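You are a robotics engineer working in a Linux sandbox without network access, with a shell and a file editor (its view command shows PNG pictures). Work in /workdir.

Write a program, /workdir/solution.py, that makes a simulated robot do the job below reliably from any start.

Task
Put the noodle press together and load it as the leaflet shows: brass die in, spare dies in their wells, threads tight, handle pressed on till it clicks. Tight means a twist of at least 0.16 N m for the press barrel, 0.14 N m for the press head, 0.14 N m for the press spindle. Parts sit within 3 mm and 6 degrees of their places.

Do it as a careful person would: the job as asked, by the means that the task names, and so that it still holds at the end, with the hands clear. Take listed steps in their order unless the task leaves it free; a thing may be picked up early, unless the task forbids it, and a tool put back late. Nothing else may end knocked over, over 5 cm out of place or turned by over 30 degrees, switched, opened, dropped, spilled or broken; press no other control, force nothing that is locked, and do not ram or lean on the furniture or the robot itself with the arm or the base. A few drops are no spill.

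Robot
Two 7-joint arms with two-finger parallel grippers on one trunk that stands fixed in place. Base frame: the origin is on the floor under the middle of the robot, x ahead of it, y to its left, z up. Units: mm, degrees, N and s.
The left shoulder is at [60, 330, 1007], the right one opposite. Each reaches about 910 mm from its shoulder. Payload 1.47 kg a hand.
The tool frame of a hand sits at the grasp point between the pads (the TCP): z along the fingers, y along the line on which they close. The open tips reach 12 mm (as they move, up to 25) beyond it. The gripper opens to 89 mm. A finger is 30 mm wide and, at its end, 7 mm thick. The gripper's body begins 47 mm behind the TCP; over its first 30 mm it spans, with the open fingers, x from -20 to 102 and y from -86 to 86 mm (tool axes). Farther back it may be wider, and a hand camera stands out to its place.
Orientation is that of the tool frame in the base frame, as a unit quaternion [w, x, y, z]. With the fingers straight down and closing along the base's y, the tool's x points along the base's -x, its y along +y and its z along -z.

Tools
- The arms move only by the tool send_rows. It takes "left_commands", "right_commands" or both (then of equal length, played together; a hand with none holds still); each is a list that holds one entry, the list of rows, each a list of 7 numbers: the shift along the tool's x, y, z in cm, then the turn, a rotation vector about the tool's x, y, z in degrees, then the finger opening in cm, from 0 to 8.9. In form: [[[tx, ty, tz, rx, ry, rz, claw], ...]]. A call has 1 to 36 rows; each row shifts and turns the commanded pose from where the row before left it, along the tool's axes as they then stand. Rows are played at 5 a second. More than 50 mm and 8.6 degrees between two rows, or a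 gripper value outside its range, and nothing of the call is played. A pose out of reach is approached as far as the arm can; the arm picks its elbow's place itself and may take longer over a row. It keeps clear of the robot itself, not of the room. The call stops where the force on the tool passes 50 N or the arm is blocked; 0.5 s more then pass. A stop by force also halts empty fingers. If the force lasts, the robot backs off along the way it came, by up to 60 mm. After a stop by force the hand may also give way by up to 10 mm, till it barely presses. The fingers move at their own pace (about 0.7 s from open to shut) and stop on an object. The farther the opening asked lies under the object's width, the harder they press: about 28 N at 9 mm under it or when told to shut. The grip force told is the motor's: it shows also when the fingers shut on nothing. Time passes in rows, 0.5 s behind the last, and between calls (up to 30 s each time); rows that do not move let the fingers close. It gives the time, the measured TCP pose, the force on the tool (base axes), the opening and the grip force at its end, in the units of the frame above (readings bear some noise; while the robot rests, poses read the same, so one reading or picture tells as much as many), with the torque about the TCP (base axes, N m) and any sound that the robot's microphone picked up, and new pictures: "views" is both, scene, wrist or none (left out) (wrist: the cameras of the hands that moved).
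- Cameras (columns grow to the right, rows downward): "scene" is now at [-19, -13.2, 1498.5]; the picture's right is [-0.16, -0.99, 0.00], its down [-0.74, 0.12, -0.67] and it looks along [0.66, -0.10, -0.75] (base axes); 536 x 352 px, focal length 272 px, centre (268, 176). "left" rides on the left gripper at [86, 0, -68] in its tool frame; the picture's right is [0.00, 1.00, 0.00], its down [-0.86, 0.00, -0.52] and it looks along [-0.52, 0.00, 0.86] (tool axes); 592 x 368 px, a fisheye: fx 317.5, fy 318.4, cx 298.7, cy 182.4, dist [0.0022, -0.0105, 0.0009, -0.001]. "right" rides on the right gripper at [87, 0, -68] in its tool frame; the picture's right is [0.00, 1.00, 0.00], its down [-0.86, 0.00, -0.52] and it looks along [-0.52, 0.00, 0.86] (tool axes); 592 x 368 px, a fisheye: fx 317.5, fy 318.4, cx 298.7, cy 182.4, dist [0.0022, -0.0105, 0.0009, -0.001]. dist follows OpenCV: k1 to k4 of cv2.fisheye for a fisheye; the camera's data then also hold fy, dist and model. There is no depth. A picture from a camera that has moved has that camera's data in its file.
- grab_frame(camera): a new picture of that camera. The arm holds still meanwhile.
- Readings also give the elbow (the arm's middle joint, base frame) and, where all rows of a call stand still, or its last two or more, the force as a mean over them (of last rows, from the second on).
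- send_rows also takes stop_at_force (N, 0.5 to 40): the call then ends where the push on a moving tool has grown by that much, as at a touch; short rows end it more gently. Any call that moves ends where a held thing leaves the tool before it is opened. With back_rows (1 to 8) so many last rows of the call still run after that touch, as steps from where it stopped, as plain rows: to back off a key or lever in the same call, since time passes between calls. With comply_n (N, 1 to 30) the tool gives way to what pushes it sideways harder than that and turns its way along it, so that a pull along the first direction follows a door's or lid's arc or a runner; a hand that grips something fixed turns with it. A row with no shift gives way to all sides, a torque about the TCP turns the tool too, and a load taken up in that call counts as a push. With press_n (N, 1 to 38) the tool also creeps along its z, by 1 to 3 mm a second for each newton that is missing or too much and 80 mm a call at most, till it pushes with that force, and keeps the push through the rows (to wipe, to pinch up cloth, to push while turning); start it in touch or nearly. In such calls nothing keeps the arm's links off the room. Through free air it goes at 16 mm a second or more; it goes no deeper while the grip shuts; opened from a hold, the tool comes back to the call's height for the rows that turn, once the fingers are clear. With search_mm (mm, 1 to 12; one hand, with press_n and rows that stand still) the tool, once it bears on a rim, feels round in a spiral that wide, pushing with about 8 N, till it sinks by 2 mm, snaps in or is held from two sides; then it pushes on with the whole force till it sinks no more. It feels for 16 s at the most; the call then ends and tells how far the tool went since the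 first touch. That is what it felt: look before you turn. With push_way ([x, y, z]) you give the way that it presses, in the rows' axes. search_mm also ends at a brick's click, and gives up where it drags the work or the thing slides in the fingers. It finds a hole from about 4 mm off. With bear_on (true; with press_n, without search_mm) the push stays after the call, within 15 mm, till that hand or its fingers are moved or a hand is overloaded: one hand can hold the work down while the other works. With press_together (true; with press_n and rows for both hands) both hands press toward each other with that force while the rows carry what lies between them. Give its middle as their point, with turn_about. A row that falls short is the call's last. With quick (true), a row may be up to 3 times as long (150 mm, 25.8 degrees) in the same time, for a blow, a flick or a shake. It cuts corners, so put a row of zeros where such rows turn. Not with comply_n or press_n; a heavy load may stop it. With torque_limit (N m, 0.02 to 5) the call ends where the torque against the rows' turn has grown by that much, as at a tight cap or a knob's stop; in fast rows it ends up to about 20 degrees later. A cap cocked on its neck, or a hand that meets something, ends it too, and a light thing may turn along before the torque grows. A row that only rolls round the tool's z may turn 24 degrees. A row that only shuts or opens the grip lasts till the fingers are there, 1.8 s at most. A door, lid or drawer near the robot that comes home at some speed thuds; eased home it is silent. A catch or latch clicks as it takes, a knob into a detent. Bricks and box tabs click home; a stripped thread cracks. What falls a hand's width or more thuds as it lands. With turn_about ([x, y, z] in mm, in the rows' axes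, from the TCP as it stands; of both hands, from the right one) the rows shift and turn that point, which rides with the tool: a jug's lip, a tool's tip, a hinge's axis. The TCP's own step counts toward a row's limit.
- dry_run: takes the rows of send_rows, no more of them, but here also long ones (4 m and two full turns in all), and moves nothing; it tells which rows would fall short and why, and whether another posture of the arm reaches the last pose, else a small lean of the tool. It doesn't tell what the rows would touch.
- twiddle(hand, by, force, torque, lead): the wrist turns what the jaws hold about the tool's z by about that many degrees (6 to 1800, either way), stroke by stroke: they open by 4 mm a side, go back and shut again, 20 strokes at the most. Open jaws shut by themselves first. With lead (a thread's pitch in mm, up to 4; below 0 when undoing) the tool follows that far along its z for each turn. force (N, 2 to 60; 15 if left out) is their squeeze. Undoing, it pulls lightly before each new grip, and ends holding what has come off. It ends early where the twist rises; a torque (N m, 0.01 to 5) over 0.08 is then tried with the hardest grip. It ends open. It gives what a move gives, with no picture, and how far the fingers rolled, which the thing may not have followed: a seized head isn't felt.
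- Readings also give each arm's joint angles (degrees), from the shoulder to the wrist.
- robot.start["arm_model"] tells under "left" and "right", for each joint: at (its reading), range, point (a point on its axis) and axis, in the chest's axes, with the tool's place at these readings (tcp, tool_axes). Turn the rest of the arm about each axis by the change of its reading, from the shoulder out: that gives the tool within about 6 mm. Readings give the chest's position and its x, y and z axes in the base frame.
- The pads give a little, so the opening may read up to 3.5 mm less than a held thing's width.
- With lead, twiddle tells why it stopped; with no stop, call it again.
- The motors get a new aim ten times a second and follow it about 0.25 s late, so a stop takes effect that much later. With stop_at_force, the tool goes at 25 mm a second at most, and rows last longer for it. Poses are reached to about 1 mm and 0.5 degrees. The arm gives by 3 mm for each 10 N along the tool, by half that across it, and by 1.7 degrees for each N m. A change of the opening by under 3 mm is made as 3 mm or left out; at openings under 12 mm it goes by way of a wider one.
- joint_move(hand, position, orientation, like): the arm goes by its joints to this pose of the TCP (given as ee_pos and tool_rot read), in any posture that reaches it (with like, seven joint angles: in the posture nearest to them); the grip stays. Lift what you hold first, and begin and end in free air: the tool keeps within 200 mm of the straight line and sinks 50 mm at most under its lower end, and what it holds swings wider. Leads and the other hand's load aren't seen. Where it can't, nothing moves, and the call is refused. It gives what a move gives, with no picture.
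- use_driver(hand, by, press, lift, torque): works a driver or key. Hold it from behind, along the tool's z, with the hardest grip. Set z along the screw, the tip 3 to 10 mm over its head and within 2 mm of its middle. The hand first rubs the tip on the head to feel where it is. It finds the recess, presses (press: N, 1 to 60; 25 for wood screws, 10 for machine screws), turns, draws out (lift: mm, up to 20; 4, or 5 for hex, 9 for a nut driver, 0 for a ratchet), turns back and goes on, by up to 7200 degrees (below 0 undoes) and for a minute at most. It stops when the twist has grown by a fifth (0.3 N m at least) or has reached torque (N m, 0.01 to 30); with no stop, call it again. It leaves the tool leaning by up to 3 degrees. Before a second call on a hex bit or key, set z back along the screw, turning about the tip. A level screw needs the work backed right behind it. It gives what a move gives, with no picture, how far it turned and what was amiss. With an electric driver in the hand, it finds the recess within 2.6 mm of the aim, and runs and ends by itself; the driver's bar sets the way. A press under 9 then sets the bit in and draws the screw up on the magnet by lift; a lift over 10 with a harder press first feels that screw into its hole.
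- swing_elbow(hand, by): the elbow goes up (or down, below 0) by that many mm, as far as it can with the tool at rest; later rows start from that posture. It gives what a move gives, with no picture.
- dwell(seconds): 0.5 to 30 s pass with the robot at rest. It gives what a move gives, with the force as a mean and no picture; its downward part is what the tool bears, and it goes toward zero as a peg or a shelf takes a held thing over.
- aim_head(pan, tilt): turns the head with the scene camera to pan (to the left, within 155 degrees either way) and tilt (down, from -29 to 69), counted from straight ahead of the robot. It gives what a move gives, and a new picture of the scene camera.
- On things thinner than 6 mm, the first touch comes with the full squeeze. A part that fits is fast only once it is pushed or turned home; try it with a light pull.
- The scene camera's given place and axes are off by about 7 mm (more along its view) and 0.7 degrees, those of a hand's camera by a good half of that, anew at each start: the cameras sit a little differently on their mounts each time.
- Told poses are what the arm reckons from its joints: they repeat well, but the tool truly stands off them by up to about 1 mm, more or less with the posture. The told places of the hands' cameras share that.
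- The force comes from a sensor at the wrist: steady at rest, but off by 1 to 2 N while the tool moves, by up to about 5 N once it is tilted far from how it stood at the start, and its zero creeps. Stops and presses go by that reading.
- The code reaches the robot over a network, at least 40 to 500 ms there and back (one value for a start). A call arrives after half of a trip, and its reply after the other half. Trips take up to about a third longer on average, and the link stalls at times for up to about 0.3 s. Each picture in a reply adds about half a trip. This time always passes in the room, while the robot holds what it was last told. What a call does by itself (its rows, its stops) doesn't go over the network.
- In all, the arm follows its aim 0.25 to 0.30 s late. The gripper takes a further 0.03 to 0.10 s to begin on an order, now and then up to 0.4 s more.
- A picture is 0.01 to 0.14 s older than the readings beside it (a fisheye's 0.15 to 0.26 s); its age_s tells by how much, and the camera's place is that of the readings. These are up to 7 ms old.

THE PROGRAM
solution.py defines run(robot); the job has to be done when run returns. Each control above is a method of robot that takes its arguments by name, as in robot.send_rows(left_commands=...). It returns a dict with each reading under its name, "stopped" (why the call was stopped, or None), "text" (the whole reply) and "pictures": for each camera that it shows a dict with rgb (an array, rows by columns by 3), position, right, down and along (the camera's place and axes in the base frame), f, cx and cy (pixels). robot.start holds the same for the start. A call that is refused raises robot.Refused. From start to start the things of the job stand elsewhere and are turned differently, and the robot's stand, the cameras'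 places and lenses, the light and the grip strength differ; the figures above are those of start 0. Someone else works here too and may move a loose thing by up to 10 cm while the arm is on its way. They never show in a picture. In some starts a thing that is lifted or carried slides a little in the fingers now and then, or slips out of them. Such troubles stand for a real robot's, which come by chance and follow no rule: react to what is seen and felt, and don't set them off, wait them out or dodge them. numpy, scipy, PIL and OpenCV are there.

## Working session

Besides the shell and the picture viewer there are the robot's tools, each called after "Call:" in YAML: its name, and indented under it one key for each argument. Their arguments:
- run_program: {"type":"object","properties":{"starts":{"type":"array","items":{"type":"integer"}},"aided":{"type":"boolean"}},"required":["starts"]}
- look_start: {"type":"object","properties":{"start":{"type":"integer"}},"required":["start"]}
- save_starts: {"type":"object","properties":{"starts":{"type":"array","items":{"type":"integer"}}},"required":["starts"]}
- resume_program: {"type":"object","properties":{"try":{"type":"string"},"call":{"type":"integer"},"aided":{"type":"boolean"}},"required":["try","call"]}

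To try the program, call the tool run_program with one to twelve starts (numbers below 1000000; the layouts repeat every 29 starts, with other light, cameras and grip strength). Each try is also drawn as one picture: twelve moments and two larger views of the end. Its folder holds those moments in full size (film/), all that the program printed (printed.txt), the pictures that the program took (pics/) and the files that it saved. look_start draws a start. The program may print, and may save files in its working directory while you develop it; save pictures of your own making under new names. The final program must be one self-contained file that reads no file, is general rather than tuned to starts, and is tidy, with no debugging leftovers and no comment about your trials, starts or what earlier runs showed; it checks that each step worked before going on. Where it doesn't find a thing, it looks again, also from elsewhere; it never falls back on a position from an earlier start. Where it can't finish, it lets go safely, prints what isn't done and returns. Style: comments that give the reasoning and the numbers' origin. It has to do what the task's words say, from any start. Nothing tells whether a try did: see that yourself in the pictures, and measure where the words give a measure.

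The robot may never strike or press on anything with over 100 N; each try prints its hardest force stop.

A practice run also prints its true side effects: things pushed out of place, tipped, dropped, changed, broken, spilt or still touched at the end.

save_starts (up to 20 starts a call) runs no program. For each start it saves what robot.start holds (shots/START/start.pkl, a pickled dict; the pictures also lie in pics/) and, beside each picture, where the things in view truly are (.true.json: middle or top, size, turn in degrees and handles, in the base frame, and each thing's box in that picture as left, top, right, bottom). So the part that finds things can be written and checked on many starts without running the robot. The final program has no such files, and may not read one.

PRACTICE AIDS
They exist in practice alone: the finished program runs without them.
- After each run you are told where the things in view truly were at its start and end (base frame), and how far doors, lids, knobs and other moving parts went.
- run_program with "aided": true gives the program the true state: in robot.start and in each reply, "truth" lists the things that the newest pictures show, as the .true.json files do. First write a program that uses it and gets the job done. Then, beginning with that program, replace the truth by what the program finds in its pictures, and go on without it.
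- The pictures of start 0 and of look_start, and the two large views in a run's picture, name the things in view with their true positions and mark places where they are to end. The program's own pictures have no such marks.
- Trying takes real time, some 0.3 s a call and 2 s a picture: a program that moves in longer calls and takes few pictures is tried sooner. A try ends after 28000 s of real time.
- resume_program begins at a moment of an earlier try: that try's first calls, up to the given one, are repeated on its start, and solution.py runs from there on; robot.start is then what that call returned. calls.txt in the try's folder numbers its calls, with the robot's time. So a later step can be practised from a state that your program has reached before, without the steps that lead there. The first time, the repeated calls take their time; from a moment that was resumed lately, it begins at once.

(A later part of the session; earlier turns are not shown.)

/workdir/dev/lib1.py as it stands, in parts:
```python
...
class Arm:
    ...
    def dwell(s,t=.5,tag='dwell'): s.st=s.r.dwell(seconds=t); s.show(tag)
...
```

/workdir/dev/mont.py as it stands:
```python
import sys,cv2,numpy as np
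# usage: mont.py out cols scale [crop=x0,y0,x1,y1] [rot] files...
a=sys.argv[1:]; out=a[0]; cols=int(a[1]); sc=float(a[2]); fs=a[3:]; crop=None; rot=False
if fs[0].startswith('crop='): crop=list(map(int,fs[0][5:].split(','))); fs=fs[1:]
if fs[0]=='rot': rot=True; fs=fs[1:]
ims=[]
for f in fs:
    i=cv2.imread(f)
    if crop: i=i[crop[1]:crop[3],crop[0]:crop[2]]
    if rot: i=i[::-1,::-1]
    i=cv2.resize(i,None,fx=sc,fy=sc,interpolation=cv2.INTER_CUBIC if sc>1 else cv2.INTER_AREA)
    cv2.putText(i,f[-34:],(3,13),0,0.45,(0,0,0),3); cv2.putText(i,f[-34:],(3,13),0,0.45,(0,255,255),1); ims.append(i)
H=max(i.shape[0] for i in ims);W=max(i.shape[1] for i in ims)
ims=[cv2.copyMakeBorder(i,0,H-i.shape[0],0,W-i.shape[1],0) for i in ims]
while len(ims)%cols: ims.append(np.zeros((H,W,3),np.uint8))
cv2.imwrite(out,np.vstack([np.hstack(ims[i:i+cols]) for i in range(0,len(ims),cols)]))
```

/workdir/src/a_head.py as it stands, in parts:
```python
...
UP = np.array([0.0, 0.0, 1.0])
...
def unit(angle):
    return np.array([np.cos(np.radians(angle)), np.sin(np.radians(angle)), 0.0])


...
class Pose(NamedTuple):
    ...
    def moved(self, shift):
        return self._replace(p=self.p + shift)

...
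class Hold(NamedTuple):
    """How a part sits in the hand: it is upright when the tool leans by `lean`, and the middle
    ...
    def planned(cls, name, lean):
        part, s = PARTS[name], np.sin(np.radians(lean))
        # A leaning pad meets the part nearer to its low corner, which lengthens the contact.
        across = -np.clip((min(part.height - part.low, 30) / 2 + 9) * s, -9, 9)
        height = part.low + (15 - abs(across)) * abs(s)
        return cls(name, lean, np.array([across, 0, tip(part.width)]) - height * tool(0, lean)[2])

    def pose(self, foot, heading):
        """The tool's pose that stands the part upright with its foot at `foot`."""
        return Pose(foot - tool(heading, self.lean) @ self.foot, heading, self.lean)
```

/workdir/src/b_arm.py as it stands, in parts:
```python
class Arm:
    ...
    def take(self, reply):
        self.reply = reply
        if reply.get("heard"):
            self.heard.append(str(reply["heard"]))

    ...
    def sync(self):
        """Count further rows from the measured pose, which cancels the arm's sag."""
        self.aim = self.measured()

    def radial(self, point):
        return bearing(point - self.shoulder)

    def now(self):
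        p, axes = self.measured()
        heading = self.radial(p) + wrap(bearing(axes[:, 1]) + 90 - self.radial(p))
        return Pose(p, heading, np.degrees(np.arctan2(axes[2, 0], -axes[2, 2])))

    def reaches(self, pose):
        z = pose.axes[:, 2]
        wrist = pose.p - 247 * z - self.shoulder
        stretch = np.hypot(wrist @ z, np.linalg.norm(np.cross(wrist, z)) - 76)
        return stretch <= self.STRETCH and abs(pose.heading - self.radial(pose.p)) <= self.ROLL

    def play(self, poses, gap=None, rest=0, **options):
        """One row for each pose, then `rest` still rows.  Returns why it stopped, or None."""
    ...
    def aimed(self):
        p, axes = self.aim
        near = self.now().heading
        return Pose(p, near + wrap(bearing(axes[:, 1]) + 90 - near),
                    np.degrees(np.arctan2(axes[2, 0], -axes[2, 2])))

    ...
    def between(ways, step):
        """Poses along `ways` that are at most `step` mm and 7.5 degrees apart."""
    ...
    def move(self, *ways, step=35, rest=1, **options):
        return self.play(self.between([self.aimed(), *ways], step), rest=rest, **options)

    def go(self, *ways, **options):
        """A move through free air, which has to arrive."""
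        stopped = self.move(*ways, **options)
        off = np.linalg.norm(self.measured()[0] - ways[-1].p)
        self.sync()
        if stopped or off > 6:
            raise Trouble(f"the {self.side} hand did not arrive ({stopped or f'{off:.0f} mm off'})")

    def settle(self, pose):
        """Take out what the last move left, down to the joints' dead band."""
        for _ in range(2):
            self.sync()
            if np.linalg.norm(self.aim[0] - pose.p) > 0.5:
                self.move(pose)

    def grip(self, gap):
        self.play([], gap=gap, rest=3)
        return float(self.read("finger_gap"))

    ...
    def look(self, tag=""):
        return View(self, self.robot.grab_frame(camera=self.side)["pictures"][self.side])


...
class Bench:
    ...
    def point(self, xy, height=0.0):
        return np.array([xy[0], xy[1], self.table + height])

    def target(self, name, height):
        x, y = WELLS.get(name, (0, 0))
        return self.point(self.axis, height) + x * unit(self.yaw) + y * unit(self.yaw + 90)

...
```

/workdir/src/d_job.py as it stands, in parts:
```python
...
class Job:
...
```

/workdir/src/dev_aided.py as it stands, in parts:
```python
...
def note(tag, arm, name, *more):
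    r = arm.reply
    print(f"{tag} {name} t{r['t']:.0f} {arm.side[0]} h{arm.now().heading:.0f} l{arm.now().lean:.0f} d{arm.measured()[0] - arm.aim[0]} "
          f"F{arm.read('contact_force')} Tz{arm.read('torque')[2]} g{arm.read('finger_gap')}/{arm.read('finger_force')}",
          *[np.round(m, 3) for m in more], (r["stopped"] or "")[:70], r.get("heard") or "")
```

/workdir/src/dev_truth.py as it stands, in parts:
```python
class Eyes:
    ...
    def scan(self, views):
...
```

Call:
run_program:
  starts: [0,25]
  aided: true

```text
start 0: the program crashed; ended at 69 s after 46 calls; force stops 0; side effects: none; picture: runs/016_start0/film.png
truly, at the start (base frame, mm): noodle press stand middle [725.0, -60.0, 765.0], turned -88.0 degrees; brass die middle [622.0, 111.0, 744.0], turned -110.0 degrees; dough roll middle [583.0, -119.0, 757.0], turned -107.0 degrees; press piston middle [604.0, -409.0, 747.0], turned -78.0 degrees; silver die middle [548.0, -282.0, 744.0], turned -118.0 degrees; black die middle [706.0, 161.0, 744.0], turned -52.0 degrees; press barrel middle [748.0, 262.0, 780.0], turned -84.0 degrees; press head middle [834.0, 158.0, 751.0], turned -66.0 degrees; press spindle middle [765.0, -365.0, 773.0], turned -90.0 degrees; press handle middle [696.0, -242.0, 745.0], turned -103.0 degrees
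truly, at the end (base frame, mm): noodle press stand middle [725.0, -60.0, 765.0], turned -88.0 degrees; brass die middle [622.0, 111.0, 744.0], turned -110.0 degrees; dough roll middle [583.0, -119.0, 757.0], turned -107.0 degrees; press piston middle [604.0, -409.0, 747.0], turned -78.0 degrees; silver die middle [548.0, -282.0, 744.0], turned -118.0 degrees; black die middle [706.0, 161.0, 744.0], turned -52.0 degrees; press barrel middle [748.0, 262.0, 780.0], turned -84.0 degrees; press head middle [834.0, 158.0, 751.0], turned -66.0 degrees; press spindle middle [765.0, -365.0, 773.0], turned -90.0 degrees; press handle middle [696.0, -242.0, 745.0], turned -103.0 degrees
   v017_l_find_brass_die TRUE [622.0, 111.0, 744.0] yaw -110.0 tilt 0 [735.0, 753.0] 
   v018_l_hover_brass_die TRUE [622.0, 111.0, 744.0] yaw -110.0 tilt 0 [735.0, 753.0] 
gripped brass die t68 l h-21 l16 d[ 0.16 -0.12  0.16] F[-0.2  0.3 -0.5] Tz0.04 g46.1/27.7 46.1  
   v019_l_gripped_brass_die TRUE [622.0, 111.0, 744.0] yaw -110.0 tilt 0 [735.0, 753.0] 
Traceback (most recent call last):
  File "solution.py", line 722, in run
    Job(robot).work()
    ~~~~~~~~~~~~~~~^^
  File "solution.py", line 712, in work
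    step(name)
    ~~~~^^^^^^
  File "solution.py", line 608, in set_in
    plan = self.pick(name)
  File "solution.py", line 567, in pick
    arm.go(pose.moved(max(rise[2], HOLDER[1] + 10 if name == "spindle" else 0) * UP), step=8, rest=2)
    ~~~~~~^^^^^^^^^^^^^^^^^^^^^^^^^^^^^^^^^^^^^^^^^^^^^^^^^^^^^^^^^^^^^^^^^^^^^^^^^^^^^^^^^^^^^^^^^^^
  File "solution.py", line 219, in go
    raise Trouble(f"the {self.side} hand did not arrive ({stopped or f'{off:.0f} mm off'})")
<run_path>.Trouble: the left hand did not arrive (stopped in row 5 (left hand): the held thing left the tool; the commanded pose is now the measured one)

start 25: the program crashed; ended at 403 s after 248 calls; force stops 0; side effects: noodle spindle on the floor; picture: runs/016_start25/film.png
truly, at the start (base frame, mm): noodle press stand middle [711.0, -49.0, 765.0], turned -93.0 degrees; brass die middle [552.0, -11.0, 744.0], turned -87.0 degrees; dough roll middle [689.0, -251.0, 757.0], turned -85.0 degrees; press piston middle [531.0, -358.0, 747.0], turned -113.0 degrees; silver die middle [692.0, -330.0, 744.0], turned -78.0 degrees; black die middle [565.0, 88.0, 744.0], turned -90.0 degrees; press barrel middle [704.0, 286.0, 780.0], turned -116.0 degrees; press head middle [787.0, 134.0, 751.0], turned -68.0 degrees; press spindle middle [765.0, -365.0, 773.0], turned -90.0 degrees; press handle middle [858.0, -142.0, 745.0], turned -82.0 degrees
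truly, at the end (base frame, mm): noodle press stand middle [711.0, -48.0, 765.0], turned -93.0 degrees; press piston middle [711.0, -48.0, 861.0], turned -79.0 degrees; silver die middle [692.0, -330.0, 744.0], turned -78.0 degrees; black die middle [565.0, 88.0, 744.0], turned -90.0 degrees; press barrel middle [711.0, -48.0, 832.0], turned -100.0 degrees; press head middle [711.0, -48.0, 885.0], turned -116.0 degrees; press spindle middle [414.0, -345.0, 96.0], turned -78.0 degrees; press handle middle [858.0, -142.0, 745.0], turned -82.0 degrees; leaflet middle [1006.0, -120.0, 868.0], turned -94.0 degrees
8  1.7] Tz0.03 g34.0/28.4 641.554 134.825 133.949  
regrip head t357 l h10 l22 d[-0.47  0.33 -0.  ] F[-0.2  0.8  0.2] Tz0.0 g33.6/27.9 0.01  
stroke head t360 l h-71 l22 d[-0.57 -0.35  0.14] F[-3.   0.7  0.3] Tz0.01 g33.6/28.1 722.127 133.394 133.278  
regrip head t367 l h10 l22 d[ 0.19  0.37 -0.68] F[-0.2  0.1 -0.3] Tz0.0 g32.8/27.6 0.03  
stroke head t370 l h-58 l22 d[0. 0. 0.] F[ 1.2 -1.3 -0.1] Tz-0.18 g32.8/27.8 789.9 132.206 132.713 stopped in row 12 (left hand): the torque grew by the amount asked; th 
regrip head t377 l h10 l22 d[0.03 0.25 0.29] F[-0.4  0.3  0. ] Tz0.03 g33.6/28.0 0.02  
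tight head t382 l h-9 l22 d[-0.12 -0.05  0.35] F[-0.2 -1.2  0.1] Tz0.31 g32.8/28.0 [0.04 0.2  0.21 0.29]  
   v051_l_done_head TRUE [711.0, -48.0, 885.0] yaw -116.0 tilt 0 [868.0, 901.0] 
   v052_r_find_spindle TRUE [765.0, -365.0, 773.0] yaw -90.0 tilt 0 [735.0, 811.0] 
   v053_r_hover_spindle TRUE [765.0, -365.0, 773.0] yaw -90.0 tilt 0 [735.0, 811.0] 
gripped spindle t399 r h-3 l13 d[0.  0.  0.2] F[-0.5 -0.5  0.9] Tz0.01 g22.0/28.0 22.0  
   v054_r_gripped_spindle TRUE [765.0, -366.0, 773.0] yaw -90.0 tilt 1 [735.0, 811.0] 
lifted spindle t401 r h-3 l13 d[0. 0. 0.] F[-0.3 -0.1 -0.8] Tz0.0 g22.0/27.2  
   v055_r_lifted_spindle TRUE [765.0, -366.0, 821.0] yaw -90.0 tilt 0 [783.0, 859.0] true-believed [-0.57 -0.51  0.4 ]
Traceback (most recent call last):
  File "solution.py", line 722, in run
    Job(robot).work()
    ~~~~~~~~~~~~~~~^^
  File "solution.py", line 712, in work
    step(name)
    ~~~~^^^^^^
  File "solution.py", line 640, in screw_on
    self.bring(plan)
    ~~~~~~~~~~^^^^^^
  File "solution.py", line 578, in bring
    self.travel(arm, arm.hold.pose(bench.target(name, part.rim + 25), plan.put).moved(-back * unit(plan.put)))
    ~~~~~~~~~~~^^^^^^^^^^^^^^^^^^^^^^^^^^^^^^^^^^^^^^^^^^^^^^^^^^^^^^^^^^^^^^^^^^^^^^^^^^^^^^^^^^^^^^^^^^^^^^^
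  File "solution.py", line 427, in travel
    return arm.go(*ways, gap=gap, rest=2)
           ~~~~~~^^^^^^^^^^^^^^^^^^^^^^^^
  File "solution.py", line 219, in go
    raise Trouble(f"the {self.side} hand did not arrive ({stopped or f'{off:.0f} mm off'})")
<run_path>.Trouble: the right hand did not arrive (stopped in row 8 (right hand): the held thing left the tool; the commanded pose is now the measured one)
```

```bash
cd /workdir; cut -c1-210 runs/016_start0/printed.txt | grep -v '^regrip' | head -150
```

```text
   v017_l_find_brass_die TRUE [622.0, 111.0, 744.0] yaw -110.0 tilt 0 [735.0, 753.0] 
   v018_l_hover_brass_die TRUE [622.0, 111.0, 744.0] yaw -110.0 tilt 0 [735.0, 753.0] 
gripped brass die t68 l h-21 l16 d[ 0.16 -0.12  0.16] F[-0.2  0.3 -0.5] Tz0.04 g46.1/27.7 46.1  
   v019_l_gripped_brass_die TRUE [622.0, 111.0, 744.0] yaw -110.0 tilt 0 [735.0, 753.0] 
Traceback (most recent call last):
  File "solution.py", line 722, in run
    Job(robot).work()
    ~~~~~~~~~~~~~~~^^
  File "solution.py", line 712, in work
    step(name)
    ~~~~^^^^^^
  File "solution.py", line 608, in set_in
    plan = self.pick(name)
  File "solution.py", line 567, in pick
    arm.go(pose.moved(max(rise[2], HOLDER[1] + 10 if name == "spindle" else 0) * UP), step=8, rest=2)
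    ~~~~~~^^^^^^^^^^^^^^^^^^^^^^^^^^^^^^^^^^^^^^^^^^^^^^^^^^^^^^^^^^^^^^^^^^^^^^^^^^^^^^^^^^^^^^^^^^^
  File "solution.py", line 219, in go
    raise Trouble(f"the {self.side} hand did not arrive ({stopped or f'{off:.0f} mm off'})")
<run_path>.Trouble: the left hand did not arrive (stopped in row 5 (left hand): the held thing left the tool; the commanded pose is now the measured one)
```

```bash
cd /workdir/runs; cut -c1-200 016_start25/printed.txt | grep -v '^regrip\|^stroke' | head -60; tail -5 016_start0/calls.txt; tail -5 016_start25/calls.txt; ls 016_start25/film; python3 ../dev/mont.py /tmp/m.png 2 1.1 016_start0/v018*.png 016_start0/v019*.png 016_start25/v05[345]*.png 016_start25/film/$(ls 016_start25/film | tail -1)
```

```text
   v017_l_find_brass_die TRUE [552.0, -11.0, 744.0] yaw -87.0 tilt 0 [735.0, 753.0] 
   v018_l_hover_brass_die TRUE [552.0, -11.0, 744.0] yaw -87.0 tilt 0 [735.0, 753.0] 
gripped brass die t67 l h-35 l13 d[-0.73 -0.05  0.28] F[0. 0. 0.] Tz0.01 g45.6/27.5 45.6  
   v019_l_gripped_brass_die TRUE [551.0, -11.0, 744.0] yaw -87.0 tilt 0 [735.0, 753.0] 
lifted brass die t69 l h-35 l13 d[0. 0. 0.] F[-0.1 -0.1 -2.5] Tz0.01 g45.6/28.1  
   v020_l_lifted_brass_die TRUE [552.0, -10.0, 771.0] yaw -87.0 tilt 0 [762.0, 780.0] true-believed [-0.14  0.94  0.  ]
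   v021_l_bring_brass_die TRUE [672.0, -26.0, 829.0] yaw -83.0 tilt 0 [819.0, 838.0] true-believed [-0.19  0.17  0.49]
   v022_l_over_brass_die TRUE [711.0, -48.0, 810.0] yaw -83.0 tilt 1 [801.0, 819.0] true-believed [-0.35  0.74  0.12]
lowered brass die t78 l h-30 l13 d[ 0.56  0.06 -0.59] F[ 0.1 -0.5 -2.3] Tz0.02 g45.6/27.8 54.385  
   v023_l_done_brass_die TRUE [711.0, -49.0, 796.0] yaw -84.0 tilt 0 [787.0, 805.0] 
   v024_l_find_barrel TRUE [704.0, 286.0, 780.0] yaw -116.0 tilt 0 [735.0, 825.0] 
   v025_l_hover_barrel TRUE [704.0, 286.0, 780.0] yaw -116.0 tilt 0 [735.0, 825.0] 
gripped barrel t91 l h-4 l19 d[ 0.1 -0.1  0.2] F[ 0.5 -0.1 -0.2] Tz0.02 g54.0/28.0 54.0  
   v026_l_gripped_barrel TRUE [704.0, 286.0, 780.0] yaw -116.0 tilt 0 [735.0, 825.0] 
lifted barrel t93 l h-4 l19 d[0. 0. 0.] F[ 0.1 -0.3 -1.7] Tz0.02 g54.0/27.9  
   v027_l_lifted_barrel TRUE [704.0, 287.0, 832.0] yaw -116.0 tilt 1 [787.0, 877.0] true-believed [-0.45  0.74 -0.  ]
   v028_l_bring_barrel TRUE [666.0, -57.0, 864.0] yaw -102.0 tilt 0 [819.0, 909.0] true-believed [-0.61 -0.06 -0.1 ]
   v029_l_over_barrel TRUE [711.0, -50.0, 846.0] yaw -102.0 tilt 1 [800.0, 891.0] true-believed [ 0.23 -0.08  0.2 ]
lowered barrel t103 l h10 l19 d[0. 0. 0.] F[ 0.   1.5 -1.7] Tz-0.01 g54.0/27.6 59.601 stopped in row 6 (left hand): the force on the tool changed by as much 
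tight barrel t194 l h0 l19 d[ 0.42  1.22 -0.32] F[-2.5  2.7  0.3] Tz0.29 g53.6/27.8 [0.27 0.31]  
   v030_l_done_barrel TRUE [711.0, -48.0, 832.0] yaw -97.0 tilt 0 [787.0, 877.0] 
   v031_r_find_dough TRUE [689.0, -251.0, 757.0] yaw -85.0 tilt 0 [735.0, 779.0] 
   v032_r_hover_dough TRUE [689.0, -251.0, 757.0] yaw -85.0 tilt 0 [735.0, 779.0] 
gripped dough t212 r h7 l10 d[ 0.2 -0.4  0.5] F[-0.1  0.5  1.3] Tz0.0 g39.2/2.1 39.2  
   v033_r_gripped_dough TRUE [690.0, -252.0, 757.0] yaw -86.0 tilt 0 [735.0, 779.0] 
lifted dough t214 r h7 l10 d[0. 0. 0.] F[-0.1 -0.2 -0.8] Tz0.0 g38.8/2.8  
   v034_r_lifted_dough TRUE [689.0, -253.0, 792.0] yaw -86.0 tilt 0 [770.0, 814.0] true-believed [ 0.02 -0.82 -0.2 ]
   v035_r_bring_dough TRUE [670.0, -67.0, 923.0] yaw -70.0 tilt 0 [901.0, 945.0] true-believed [ 0.83 -1.13 -0.5 ]
   v036_r_over_dough TRUE [712.0, -48.0, 905.0] yaw -70.0 tilt 0 [883.0, 927.0] true-believed [ 1.12 -0.17  0.2 ]
lowered dough t223 r h23 l11 d[0.55 0.29 0.62] F[-0.3 -0.1 -0.6] Tz0.0 g38.8/2.9 121.608  
   v037_r_done_dough TRUE [711.0, -46.0, 827.0] yaw -71.0 tilt 0 [805.0, 849.0] 
   v038_r_find_piston TRUE [531.0, -358.0, 747.0] yaw -113.0 tilt 0 [735.0, 759.0] 
   v039_r_hover_piston TRUE [531.0, -358.0, 747.0] yaw -113.0 tilt 0 [735.0, 759.0] 
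gripped piston t237 r h-4 l10 d[-0.04 -0.17  0.02] F[-0.5 -0.1 -0.1] Tz0.0 g45.6/27.4 45.6  
   v040_r_gripped_piston TRUE [531.0, -359.0, 747.0] yaw -113.0 tilt 0 [735.0, 759.0] 
lifted piston t239 r h-4 l10 d[0. 0. 0.] F[-0.8  0.  -0.6] Tz0.0 g45.6/28.1  
   v041_r_lifted_piston TRUE [531.0, -359.0, 775.0] yaw -113.0 tilt 0 [763.0, 787.0] true-believed [-0.54 -0.99 -0.6 ]
   v042_r_bring_piston TRUE [669.0, -66.0, 912.0] yaw -82.0 tilt 0 [900.0, 924.0] true-believed [ 0.02 -0.77  0.01]
   v043_r_over_piston TRUE [711.0, -48.0, 895.0] yaw -82.0 tilt 0 [883.0, 907.0] true-believed [-0.13 -0.81 -0.3 ]
lowered piston t250 r h23 l9 d[0.07 0.76 0.15] F[-0.4  0.   0.2] Tz-0.01 g45.2/27.2 133.095  
   v044_r_done_piston TRUE [711.0, -47.0, 861.0] yaw -78.0 tilt 0 [849.0, 873.0] 
   v045_l_find_head TRUE [787.0, 134.0, 751.0] yaw -68.0 tilt 0 [735.0, 767.0] 
   v046_l_hover_head TRUE [787.0, 134.0, 751.0] yaw -68.0 tilt 0 [735.0, 767.0] 
gripped head t266 l h-15 l22 d[0.  0.  0.2] F[ 0.1  0.  -0.2] Tz0.01 g33.6/27.9 33.6  
   v047_l_gripped_head TRUE [787.0, 134.0, 751.0] yaw -68.0 tilt 0 [735.0, 768.0] 
lifted head t268 l h-15 l22 d[0. 0. 0.] F[-0.1 -0.1 -1.6] Tz0.01 g33.6/27.8  
   v048_l_lifted_head TRUE [787.0, 134.0, 782.0] yaw -68.0 tilt 0 [766.0, 798.0] true-believed [-0.03  0.2   0.3 ]
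   v049_l_bring_head TRUE [665.0, -56.0, 918.0] yaw -39.0 tilt 1 [901.0, 935.0] true-believed [-0.91 -0.71  0.09]
   v050_l_over_head TRUE [710.0, -49.0, 898.0] yaw -38.0 tilt 0 [882.0, 915.0] true-believed [-0.34 -0.45 -0.2 ]
lowered head t278 l h10 l22 d[0. 0. 0.] F[0.  0.4 0.1] Tz-0.01 g32.8/27.5 140.795 stopped in row 9 (left hand): the force on the tool changed by as much 
tight head t382 l h-9 l22 d[-0.12 -0.05  0.35] F[-0.2 -1.2  0.1] Tz0.31 g32.8/28.0 [0.04 0.2  0.21 0.29]  
   v051_l_done_head TRUE [711.0, -48.0, 885.0] yaw -116.0 tilt 0 [868.0, 901.0] 
   v052_r_find_spindle TRUE [765.0, -365.0, 773.0] yaw -90.0 tilt 0 [735.0, 811.0] 
   v053_r_hover_spindle TRUE [765.0, -365.0, 773.0] yaw -90.0 tilt 0 [735.0, 811.0] 
gripped spindle t399 r h-3 l13 d[0.  0.  0.2] F[-0.5 -0.5  0.9] Tz0.01 g22.0/28.0 22.0  
   v054_r_gripped_spindle TRUE [765.0, -366.0, 773.0] yaw -90.0 tilt 1 [735.0, 811.0] 
lifted spindle t401 r h-3 l13 d[0. 0. 0.] F[-0.3 -0.1 -0.8] Tz0.0 g22.0/27.2  
   v055_r_lifted_spindle TRUE [765.0, -366.0, 821.0] yaw -90.0 tilt 0 [783.0, 859.0] true-believed [-0.57 -0.51  0.4 ]
Traceback (most recent call last):
42 65.4 s send_rows
43 66.4 s send_rows
44 67.8 s send_rows
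45 67.9 s grab_frame
46 69.2 s send_rows
244 398.7 s send_rows
245 398.8 s grab_frame
246 401.0 s send_rows
247 401.0 s grab_frame
248 403.3 s send_rows
00_0s.png
01_26s.png
02_45s.png
03_69s.png
04_93s.png
05_120s.png
06_143s.png
07_180s.png
08_226s.png
09_283s.png
10_332s.png
11_403s.png
```

View /tmp/m.png

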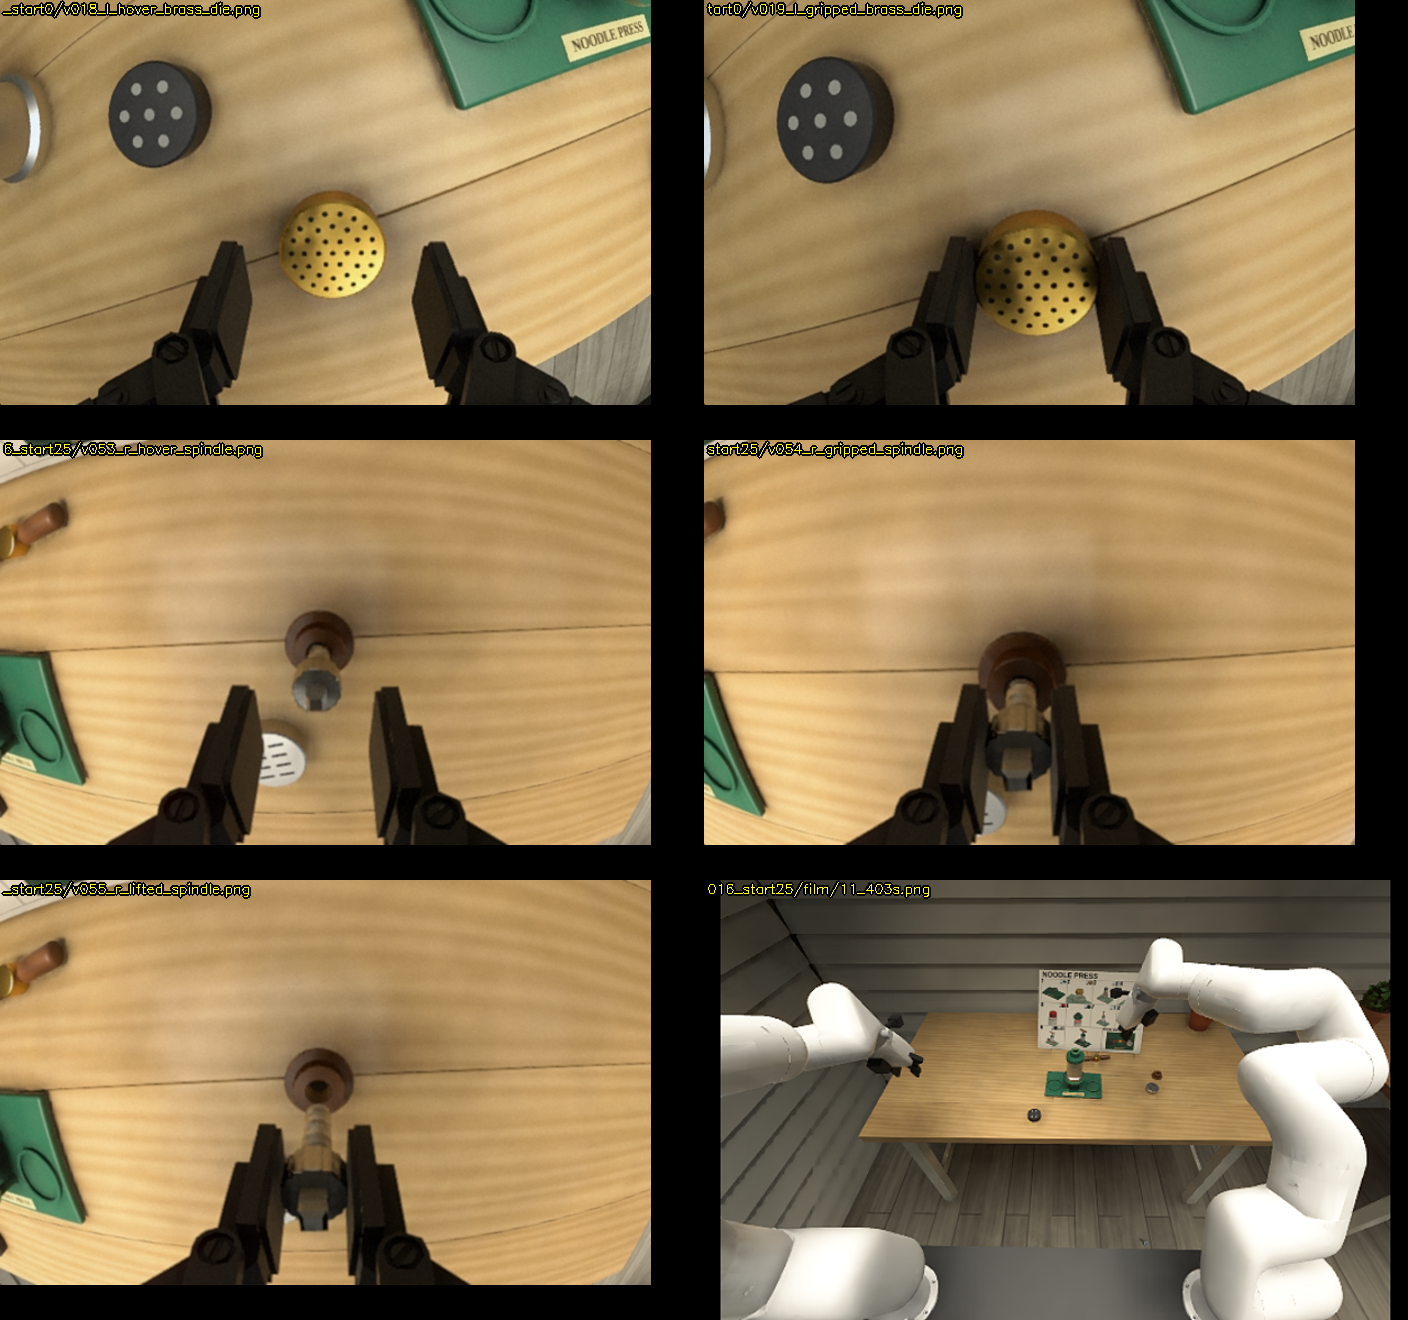

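```bash
cd /workdir; cat > src/dev_ex1.py <<'E'
def run(robot):
    j = Job(robot); a = j.arms[0]; a.gap = 0; a.hold=Hold.planned("brass die",16)
    for k in range(14):
        a.move(a.aimed().moved(3*UP), rest=0); note("up", a, "brass die", a.now().p[2]); a.look("x brass die")
E
cat src/a_head.py src/b_arm.py src/dev_truth.py src/d_job.py src/dev_aided.py src/dev_ex1.py > solution.py
```

```text
(no output)
```

Call:
resume_program:
  try: "016_start0"
  call: 45
  aided: true

```text
start 0: the program ran to its end; ended at 82 s after 28 calls; force stops 0; side effects: none; picture: runs/017_start0/film.png
truly, at the start (base frame, mm): noodle press stand middle [725.0, -60.0, 765.0], turned -88.0 degrees; brass die middle [622.0, 111.0, 744.0], turned -110.0 degrees; dough roll middle [583.0, -119.0, 757.0], turned -107.0 degrees; press piston middle [604.0, -409.0, 747.0], turned -78.0 degrees; silver die middle [548.0, -282.0, 744.0], turned -118.0 degrees; black die middle [706.0, 161.0, 744.0], turned -52.0 degrees; press barrel middle [748.0, 262.0, 780.0], turned -84.0 degrees; press head middle [834.0, 158.0, 751.0], turned -66.0 degrees; press spindle middle [765.0, -365.0, 773.0], turned -90.0 degrees; press handle middle [696.0, -242.0, 745.0], turned -103.0 degrees
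truly, at the end (base frame, mm): noodle press stand middle [725.0, -60.0, 765.0], turned -88.0 degrees; brass die middle [633.0, 116.0, 744.0], turned -110.0 degrees; dough roll middle [583.0, -119.0, 757.0], turned -107.0 degrees; press piston middle [604.0, -409.0, 747.0], turned -78.0 degrees; silver die middle [548.0, -282.0, 744.0], turned -118.0 degrees; black die middle [706.0, 161.0, 744.0], turned -52.0 degrees; press barrel middle [748.0, 262.0, 780.0], turned -84.0 degrees; press head middle [834.0, 158.0, 751.0], turned -66.0 degrees; press spindle middle [765.0, -365.0, 773.0], turned -90.0 degrees; press handle middle [696.0, -242.0, 745.0], turned -103.0 degrees
l h-21 l16 d[-0.06 -0.31  0.39] F[-0.3  0.2 -0.7] Tz0.03 g0.0/20.6 783.5  
   v003_l_x_brass_die TRUE [633.0, 116.0, 744.0] yaw -110.0 tilt 0 [735.0, 753.0] true-believed [  9.49   7.26 -15.7 ]
up brass die t72 l h-21 l16 d[ 0.08 -0.33  0.38] F[-0.2  0.3 -0.5] Tz0.02 g0.0/20.1 786.5  
   v004_l_x_brass_die TRUE [633.0, 116.0, 744.0] yaw -110.0 tilt 0 [735.0, 753.0] true-believed [  9.39   7.26 -18.7 ]
up brass die t73 l h-21 l16 d[ 0.12  0.75 -0.12] F[-0.3  0.2 -0.7] Tz0.02 g0.0/20.7 789.0  
   v005_l_x_brass_die TRUE [633.0, 116.0, 744.0] yaw -110.0 tilt 0 [735.0, 753.0] true-believed [  9.39   6.16 -21.2 ]
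up brass die t74 l h-21 l16 d[-0.14  0.04 -0.03] F[-0.1  0.2 -0.5] Tz0.03 g0.0/20.1 792.1  
   v006_l_x_brass_die TRUE [633.0, 116.0, 744.0] yaw -110.0 tilt 0 [735.0, 753.0] true-believed [  9.69   6.86 -24.3 ]
up brass die t75 l h-21 l16 d[ 0.    0.02 -0.04] F[-0.3  0.1 -0.5] Tz0.03 g0.0/20.4 795.1  
   v007_l_x_brass_die TRUE [633.0, 116.0, 744.0] yaw -110.0 tilt 0 [735.0, 753.0] true-believed [  9.59   6.86 -27.3 ]
up brass die t76 l h-21 l16 d[-0.16 -0.19  0.45] F[-0.4  0.2 -0.6] Tz0.02 g0.0/20.6 798.6  
   v008_l_x_brass_die TRUE [633.0, 116.0, 744.0] yaw -110.0 tilt 0 [735.0, 753.0] true-believed [  9.79   7.06 -30.8 ]
up brass die t77 l h-21 l16 d[-0.12 -0.01  0.44] F[-0.3  0.2 -0.6] Tz0.02 g0.0/19.9 801.6  
   v009_l_x_brass_die TRUE [633.0, 116.0, 744.0] yaw -110.0 tilt 0 [735.0, 753.0] true-believed [  9.79   6.86 -33.8 ]
up brass die t78 l h-21 l16 d[0.62 0.07 0.34] F[-0.2  0.  -0.7] Tz0.04 g0.0/20.3 804.5  
   v010_l_x_brass_die TRUE [633.0, 116.0, 744.0] yaw -110.0 tilt 0 [735.0, 753.0] true-believed [  9.09   6.76 -36.7 ]
up brass die t79 l h-21 l16 d[0.36 0.16 0.23] F[-0.4  0.1 -0.4] Tz0.04 g0.0/20.8 807.4  
   v011_l_x_brass_die TRUE [633.0, 116.0, 744.0] yaw -110.0 tilt 0 [735.0, 753.0] true-believed [  9.39   6.66 -39.6 ]
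up brass die t80 l h-21 l16 d[0.11 0.44 0.12] F[-0.3  0.1 -0.7] Tz0.02 g0.0/20.5 810.3  
   v012_l_x_brass_die TRUE [633.0, 116.0, 744.0] yaw -110.0 tilt 0 [735.0, 753.0] true-believed [  9.69   6.36 -42.5 ]
up brass die t80 l h-21 l16 d[0.05 0.53 0.21] F[-0.3  0.  -0.6] Tz0.03 g0.0/20.5 813.4  
   v013_l_x_brass_die TRUE [633.0, 116.0, 744.0] yaw -110.0 tilt 0 [735.0, 753.0] true-believed [  9.79   6.26 -45.6 ]
up brass die t81 l h-21 l16 d[0.09 0.31 0.4 ] F[-0.3  0.2 -0.4] Tz0.03 g0.0/20.3 816.6  
   v014_l_x_brass_die TRUE [633.0, 116.0, 744.0] yaw -110.0 tilt 0 [735.0, 753.0] true-believed [  9.79   6.46 -48.8 ]
```

```bash
cd /workdir; cut -c1-220 runs/017_start0/printed.txt
```

```text
up brass die t69 l h-21 l16 d[-0.16  0.09 -1.11] F[-0.2  0.2 -2.5] Tz0.02 g46.1/27.4 769.9  
   v001_l_x_brass_die TRUE [622.0, 112.0, 746.0] yaw -110.0 tilt 0 [737.0, 755.0] true-believed [ 0.23  1.   -0.09]
up brass die t71 l h-22 l16 d[0. 0. 0.] F[-0.7  0.5  0.3] Tz0.03 g0.0/20.5 780.1 stopped in row 1 (left hand): the held thing left the tool; the comman 
   v002_l_x_brass_die TRUE [633.0, 116.0, 744.0] yaw -110.0 tilt 0 [735.0, 753.0] true-believed [  9.44   6.95 -12.29]
up brass die t72 l h-21 l16 d[-0.06 -0.31  0.39] F[-0.3  0.2 -0.7] Tz0.03 g0.0/20.6 783.5  
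   v003_l_x_brass_die TRUE [633.0, 116.0, 744.0] yaw -110.0 tilt 0 [735.0, 753.0] true-believed [  9.49   7.26 -15.7 ]
up brass die t72 l h-21 l16 d[ 0.08 -0.33  0.38] F[-0.2  0.3 -0.5] Tz0.02 g0.0/20.1 786.5  
   v004_l_x_brass_die TRUE [633.0, 116.0, 744.0] yaw -110.0 tilt 0 [735.0, 753.0] true-believed [  9.39   7.26 -18.7 ]
up brass die t73 l h-21 l16 d[ 0.12  0.75 -0.12] F[-0.3  0.2 -0.7] Tz0.02 g0.0/20.7 789.0  
   v005_l_x_brass_die TRUE [633.0, 116.0, 744.0] yaw -110.0 tilt 0 [735.0, 753.0] true-believed [  9.39   6.16 -21.2 ]
up brass die t74 l h-21 l16 d[-0.14  0.04 -0.03] F[-0.1  0.2 -0.5] Tz0.03 g0.0/20.1 792.1  
   v006_l_x_brass_die TRUE [633.0, 116.0, 744.0] yaw -110.0 tilt 0 [735.0, 753.0] true-believed [  9.69   6.86 -24.3 ]
up brass die t75 l h-21 l16 d[ 0.    0.02 -0.04] F[-0.3  0.1 -0.5] Tz0.03 g0.0/20.4 795.1  
   v007_l_x_brass_die TRUE [633.0, 116.0, 744.0] yaw -110.0 tilt 0 [735.0, 753.0] true-believed [  9.59   6.86 -27.3 ]
up brass die t76 l h-21 l16 d[-0.16 -0.19  0.45] F[-0.4  0.2 -0.6] Tz0.02 g0.0/20.6 798.6  
   v008_l_x_brass_die TRUE [633.0, 116.0, 744.0] yaw -110.0 tilt 0 [735.0, 753.0] true-believed [  9.79   7.06 -30.8 ]
up brass die t77 l h-21 l16 d[-0.12 -0.01  0.44] F[-0.3  0.2 -0.6] Tz0.02 g0.0/19.9 801.6  
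   v009_l_x_brass_die TRUE [633.0, 116.0, 744.0] yaw -110.0 tilt 0 [735.0, 753.0] true-believed [  9.79   6.86 -33.8 ]
up brass die t78 l h-21 l16 d[0.62 0.07 0.34] F[-0.2  0.  -0.7] Tz0.04 g0.0/20.3 804.5  
   v010_l_x_brass_die TRUE [633.0, 116.0, 744.0] yaw -110.0 tilt 0 [735.0, 753.0] true-believed [  9.09   6.76 -36.7 ]
up brass die t79 l h-21 l16 d[0.36 0.16 0.23] F[-0.4  0.1 -0.4] Tz0.04 g0.0/20.8 807.4  
   v011_l_x_brass_die TRUE [633.0, 116.0, 744.0] yaw -110.0 tilt 0 [735.0, 753.0] true-believed [  9.39   6.66 -39.6 ]
up brass die t80 l h-21 l16 d[0.11 0.44 0.12] F[-0.3  0.1 -0.7] Tz0.02 g0.0/20.5 810.3  
   v012_l_x_brass_die TRUE [633.0, 116.0, 744.0] yaw -110.0 tilt 0 [735.0, 753.0] true-believed [  9.69   6.36 -42.5 ]
up brass die t80 l h-21 l16 d[0.05 0.53 0.21] F[-0.3  0.  -0.6] Tz0.03 g0.0/20.5 813.4  
   v013_l_x_brass_die TRUE [633.0, 116.0, 744.0] yaw -110.0 tilt 0 [735.0, 753.0] true-believed [  9.79   6.26 -45.6 ]
up brass die t81 l h-21 l16 d[0.09 0.31 0.4 ] F[-0.3  0.2 -0.4] Tz0.03 g0.0/20.3 816.6  
   v014_l_x_brass_die TRUE [633.0, 116.0, 744.0] yaw -110.0 tilt 0 [735.0, 753.0] true-believed [  9.79   6.46 -48.8 ]
```

```bash
cd /workdir; sed -n '38,46p' runs/016_start0/calls.txt | tr '\n' ';'; cat > src/dev_ex1.py <<'E'
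def run(robot):
    j = Job(robot); a = j.arms[0]; b=j.bench; a.look("x brass die"); j.eyes.scan([]); n="brass die"
    for k,deeper in enumerate((4.5,0,0,0,0,0)):
        a.hold=None; a.look("x brass die"); j.eyes.scan([])
        h=Hold.planned(n,16); pose=h.pose(b.point(b.loose[n]),-21).moved(-deeper*UP)
        a.go(a.now().moved(20*UP),gap=62); a.go(pose.moved(30*UP)); a.go(pose,step=8); a.settle(pose); a.grip(0); note("grip",a,n,deeper); a.hold=h
        if a.move(pose.moved(27*UP),step=8,rest=2): note("lost",a,n,a.now().p-pose.p); continue
        note("up",a,n); a.look("x brass die")
        if a.move(pose.moved(110*UP),pose.moved(110*UP+(0,-100,0)),pose.moved(110*UP),pose.moved(20*UP),rest=2): note("lost",a,n,a.now().p-pose.p); continue
        a.look("x brass die"); a.move(pose.moved(1*UP),step=3,stop_at_force=4); a.grip(62); a.sync()
E
cat src/a_head.py src/b_arm.py src/dev_truth.py src/d_job.py src/dev_aided.py src/dev_ex1.py > solution.py
```

```text
38 60.5 s grab_frame;39 62.3 s send_rows;40 62.4 s grab_frame;41 64.4 s send_rows;42 65.4 s send_rows;43 66.4 s send_rows;44 67.8 s send_rows;45 67.9 s grab_frame;46 69.2 s send_rows;
```

Call:
resume_program:
  try: "016_start0"
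  call: 40
  aided: true

```text
start 0: the program ran to its end; ended at 150 s after 71 calls; force stops 0; side effects: none; picture: runs/018_start0/film.png
truly, at the start (base frame, mm): noodle press stand middle [725.0, -60.0, 765.0], turned -88.0 degrees; brass die middle [622.0, 111.0, 744.0], turned -110.0 degrees; dough roll middle [583.0, -119.0, 757.0], turned -107.0 degrees; press piston middle [604.0, -409.0, 747.0], turned -78.0 degrees; silver die middle [548.0, -282.0, 744.0], turned -118.0 degrees; black die middle [706.0, 161.0, 744.0], turned -52.0 degrees; press barrel middle [748.0, 262.0, 780.0], turned -84.0 degrees; press head middle [834.0, 158.0, 751.0], turned -66.0 degrees; press spindle middle [765.0, -365.0, 773.0], turned -90.0 degrees; press handle middle [696.0, -242.0, 745.0], turned -103.0 degrees
truly, at the end (base frame, mm): noodle press stand middle [725.0, -60.0, 765.0], turned -88.0 degrees; brass die middle [627.0, 110.0, 744.0], turned -116.0 degrees; dough roll middle [583.0, -119.0, 757.0], turned -107.0 degrees; press piston middle [604.0, -409.0, 747.0], turned -78.0 degrees; silver die middle [548.0, -282.0, 744.0], turned -118.0 degrees; black die middle [706.0, 161.0, 744.0], turned -52.0 degrees; press barrel middle [748.0, 262.0, 780.0], turned -84.0 degrees; press head middle [834.0, 158.0, 751.0], turned -66.0 degrees; press spindle middle [765.0, -365.0, 773.0], turned -90.0 degrees; press handle middle [696.0, -242.0, 745.0], turned -103.0 degrees
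_x_brass_die TRUE [626.0, 107.0, 744.0] yaw -114.0 tilt 0 [735.0, 753.0] 
MOVED brass die [ 622.  111. -110.] [626. 107. 744.]
grip brass die t79 l h-21 l16 d[ 0.29  0.09 -0.44] F[-0.6 -0.1 -0.6] Tz0.04 g46.1/28.0 0  
up brass die t80 l h-21 l16 d[ 0.42  0.42 -0.61] F[-0.5  0.  -2.6] Tz0.04 g46.1/27.8  
   v004_l_x_brass_die TRUE [626.0, 108.0, 771.0] yaw -114.0 tilt 0 [762.0, 780.0] true-believed [-0.44  0.49  0.63]
   v005_l_x_brass_die TRUE [626.0, 108.0, 764.0] yaw -114.0 tilt 0 [755.0, 773.0] true-believed [-0.34  1.09  0.33]
   v006_l_x_brass_die TRUE [626.0, 108.0, 744.0] yaw -115.0 tilt 0 [735.0, 753.0] 
grip brass die t95 l h-21 l16 d[-0.41 -0.07  0.04] F[-0.4  0.  -0.4] Tz0.03 g46.1/27.8 0  
up brass die t97 l h-21 l16 d[-0.48  0.13 -0.89] F[-0.5  0.3 -2.6] Tz0.03 g46.1/27.8  
   v007_l_x_brass_die TRUE [626.0, 109.0, 770.0] yaw -114.0 tilt 0 [761.0, 779.0] true-believed [ 0.45  0.76 -0.08]
   v008_l_x_brass_die TRUE [626.0, 109.0, 763.0] yaw -114.0 tilt 0 [754.0, 773.0] true-believed [ 0.96  0.99 -0.27]
   v009_l_x_brass_die TRUE [626.0, 108.0, 744.0] yaw -115.0 tilt 0 [735.0, 753.0] 
grip brass die t110 l h-20 l16 d[ 0.   0.1 -0.1] F[-0.3  0.3 -0.6] Tz0.04 g45.6/28.3 0  
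up brass die t112 l h-21 l16 d[-0.48 -0.22  0.25] F[-0.4  0.1 -2.9] Tz0.02 g45.6/28.1  
   v010_l_x_brass_die TRUE [626.0, 108.0, 772.0] yaw -115.0 tilt 0 [763.0, 781.0] true-believed [0.59 0.28 0.72]
   v011_l_x_brass_die TRUE [626.0, 108.0, 765.0] yaw -115.0 tilt 0 [756.0, 774.0] true-believed [0.29 0.38 0.82]
   v012_l_x_brass_die TRUE [626.0, 108.0, 744.0] yaw -115.0 tilt 0 [735.0, 753.0] 
grip brass die t126 l h-21 l16 d[ 0.25 -0.31  0.09] F[-0.3  0.4 -0.7] Tz0.01 g45.6/27.6 0  
up brass die t128 l h-21 l16 d[0.21 0.07 0.66] F[-0.6  0.3 -2.8] Tz0.02 g45.6/27.4  
   v013_l_x_brass_die TRUE [626.0, 109.0, 771.0] yaw -116.0 tilt 0 [762.0, 780.0] true-believed [-0.17  0.89 -0.68]
   v014_l_x_brass_die TRUE [626.0, 108.0, 764.0] yaw -116.0 tilt 0 [755.0, 773.0] true-believed [ 0.28  0.2  -0.09]
   v015_l_x_brass_die TRUE [627.0, 109.0, 744.0] yaw -116.0 tilt 0 [735.0, 753.0] 
grip brass die t141 l h-21 l16 d[-0.1  0.1  0.4] F[ 0.  -0.3 -0.5] Tz0.02 g45.6/27.5 0  
up brass die t142 l h-21 l16 d[-0.31  0.64 -0.19] F[-0.5  0.1 -2.7] Tz0.03 g45.6/28.0  
   v016_l_x_brass_die TRUE [627.0, 110.0, 770.0] yaw -116.0 tilt 0 [761.0, 779.0] true-believed [ 0.48  0.41 -0.77]
   v017_l_x_brass_die TRUE [626.0, 110.0, 763.0] yaw -116.0 tilt 0 [754.0, 772.0] true-believed [-0.42  0.56 -0.47]
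```

```bash
cd /workdir; cut -c1-220 runs/018_start0/printed.txt
```

```text
   v001_l_x_brass_die TRUE [622.0, 111.0, 744.0] yaw -110.0 tilt 0 [735.0, 753.0] 
   v002_l_x_brass_die TRUE [622.0, 111.0, 744.0] yaw -110.0 tilt 0 [735.0, 753.0] 
grip brass die t70 l h-21 l16 d[-0.05 -0.53  0.69] F[-0.6  0.3 -0.6] Tz0.04 g46.1/28.0 4.5  
lost brass die t71 l h-21 l16 d[0. 0. 0.] F[-0.2  0.1 -0.4] Tz0.04 g0.0/22.5 [-0.14 -0.41 28.68] stopped in row 5 (left hand): the held thing left the tool; the comman 
   v003_l_x_brass_die TRUE [626.0, 107.0, 744.0] yaw -114.0 tilt 0 [735.0, 753.0] 
MOVED brass die [ 622.  111. -110.] [626. 107. 744.]
grip brass die t79 l h-21 l16 d[ 0.29  0.09 -0.44] F[-0.6 -0.1 -0.6] Tz0.04 g46.1/28.0 0  
up brass die t80 l h-21 l16 d[ 0.42  0.42 -0.61] F[-0.5  0.  -2.6] Tz0.04 g46.1/27.8  
   v004_l_x_brass_die TRUE [626.0, 108.0, 771.0] yaw -114.0 tilt 0 [762.0, 780.0] true-believed [-0.44  0.49  0.63]
   v005_l_x_brass_die TRUE [626.0, 108.0, 764.0] yaw -114.0 tilt 0 [755.0, 773.0] true-believed [-0.34  1.09  0.33]
   v006_l_x_brass_die TRUE [626.0, 108.0, 744.0] yaw -115.0 tilt 0 [735.0, 753.0] 
grip brass die t95 l h-21 l16 d[-0.41 -0.07  0.04] F[-0.4  0.  -0.4] Tz0.03 g46.1/27.8 0  
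up brass die t97 l h-21 l16 d[-0.48  0.13 -0.89] F[-0.5  0.3 -2.6] Tz0.03 g46.1/27.8  
   v007_l_x_brass_die TRUE [626.0, 109.0, 770.0] yaw -114.0 tilt 0 [761.0, 779.0] true-believed [ 0.45  0.76 -0.08]
   v008_l_x_brass_die TRUE [626.0, 109.0, 763.0] yaw -114.0 tilt 0 [754.0, 773.0] true-believed [ 0.96  0.99 -0.27]
   v009_l_x_brass_die TRUE [626.0, 108.0, 744.0] yaw -115.0 tilt 0 [735.0, 753.0] 
grip brass die t110 l h-20 l16 d[ 0.   0.1 -0.1] F[-0.3  0.3 -0.6] Tz0.04 g45.6/28.3 0  
up brass die t112 l h-21 l16 d[-0.48 -0.22  0.25] F[-0.4  0.1 -2.9] Tz0.02 g45.6/28.1  
   v010_l_x_brass_die TRUE [626.0, 108.0, 772.0] yaw -115.0 tilt 0 [763.0, 781.0] true-believed [0.59 0.28 0.72]
   v011_l_x_brass_die TRUE [626.0, 108.0, 765.0] yaw -115.0 tilt 0 [756.0, 774.0] true-believed [0.29 0.38 0.82]
   v012_l_x_brass_die TRUE [626.0, 108.0, 744.0] yaw -115.0 tilt 0 [735.0, 753.0] 
grip brass die t126 l h-21 l16 d[ 0.25 -0.31  0.09] F[-0.3  0.4 -0.7] Tz0.01 g45.6/27.6 0  
up brass die t128 l h-21 l16 d[0.21 0.07 0.66] F[-0.6  0.3 -2.8] Tz0.02 g45.6/27.4  
   v013_l_x_brass_die TRUE [626.0, 109.0, 771.0] yaw -116.0 tilt 0 [762.0, 780.0] true-believed [-0.17  0.89 -0.68]
   v014_l_x_brass_die TRUE [626.0, 108.0, 764.0] yaw -116.0 tilt 0 [755.0, 773.0] true-believed [ 0.28  0.2  -0.09]
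   v015_l_x_brass_die TRUE [627.0, 109.0, 744.0] yaw -116.0 tilt 0 [735.0, 753.0] 
grip brass die t141 l h-21 l16 d[-0.1  0.1  0.4] F[ 0.  -0.3 -0.5] Tz0.02 g45.6/27.5 0  
up brass die t142 l h-21 l16 d[-0.31  0.64 -0.19] F[-0.5  0.1 -2.7] Tz0.03 g45.6/28.0  
   v016_l_x_brass_die TRUE [627.0, 110.0, 770.0] yaw -116.0 tilt 0 [761.0, 779.0] true-believed [ 0.48  0.41 -0.77]
   v017_l_x_brass_die TRUE [626.0, 110.0, 763.0] yaw -116.0 tilt 0 [754.0, 772.0] true-believed [-0.42  0.56 -0.47]
```

```bash
cd /workdir; cat > src/dev_ex1.py <<'E'
def run(robot):
    j = Job(robot); a = j.arms[1]; b=j.bench; n="spindle"; a.gap=0
    a.hold=Hold.planned(n,13); b.axis=np.array([711,-48.]); a.look("x spindle")
    put=a.radial(b.target(n,0))+40
    start=a.now(); goal=a.hold.pose(b.target(n,191),put).moved(-45*unit(put)); up=start._replace(p=np.r_[start.p[:2],goal.p[2]])
    print(start,up,goal,a.reaches(up))
    for pose in a.between([start,up,goal],35):
        s=a.play([pose],rest=0); note("row",a,n,a.now().p); a.look("x spindle")
        if s: break
    for k in range(3): a.take(robot.dwell(seconds=.5)); a.look("x spindle")
E
cat src/a_head.py src/b_arm.py src/dev_truth.py src/d_job.py src/dev_aided.py src/dev_ex1.py > solution.py
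```

```text
(no output)
```

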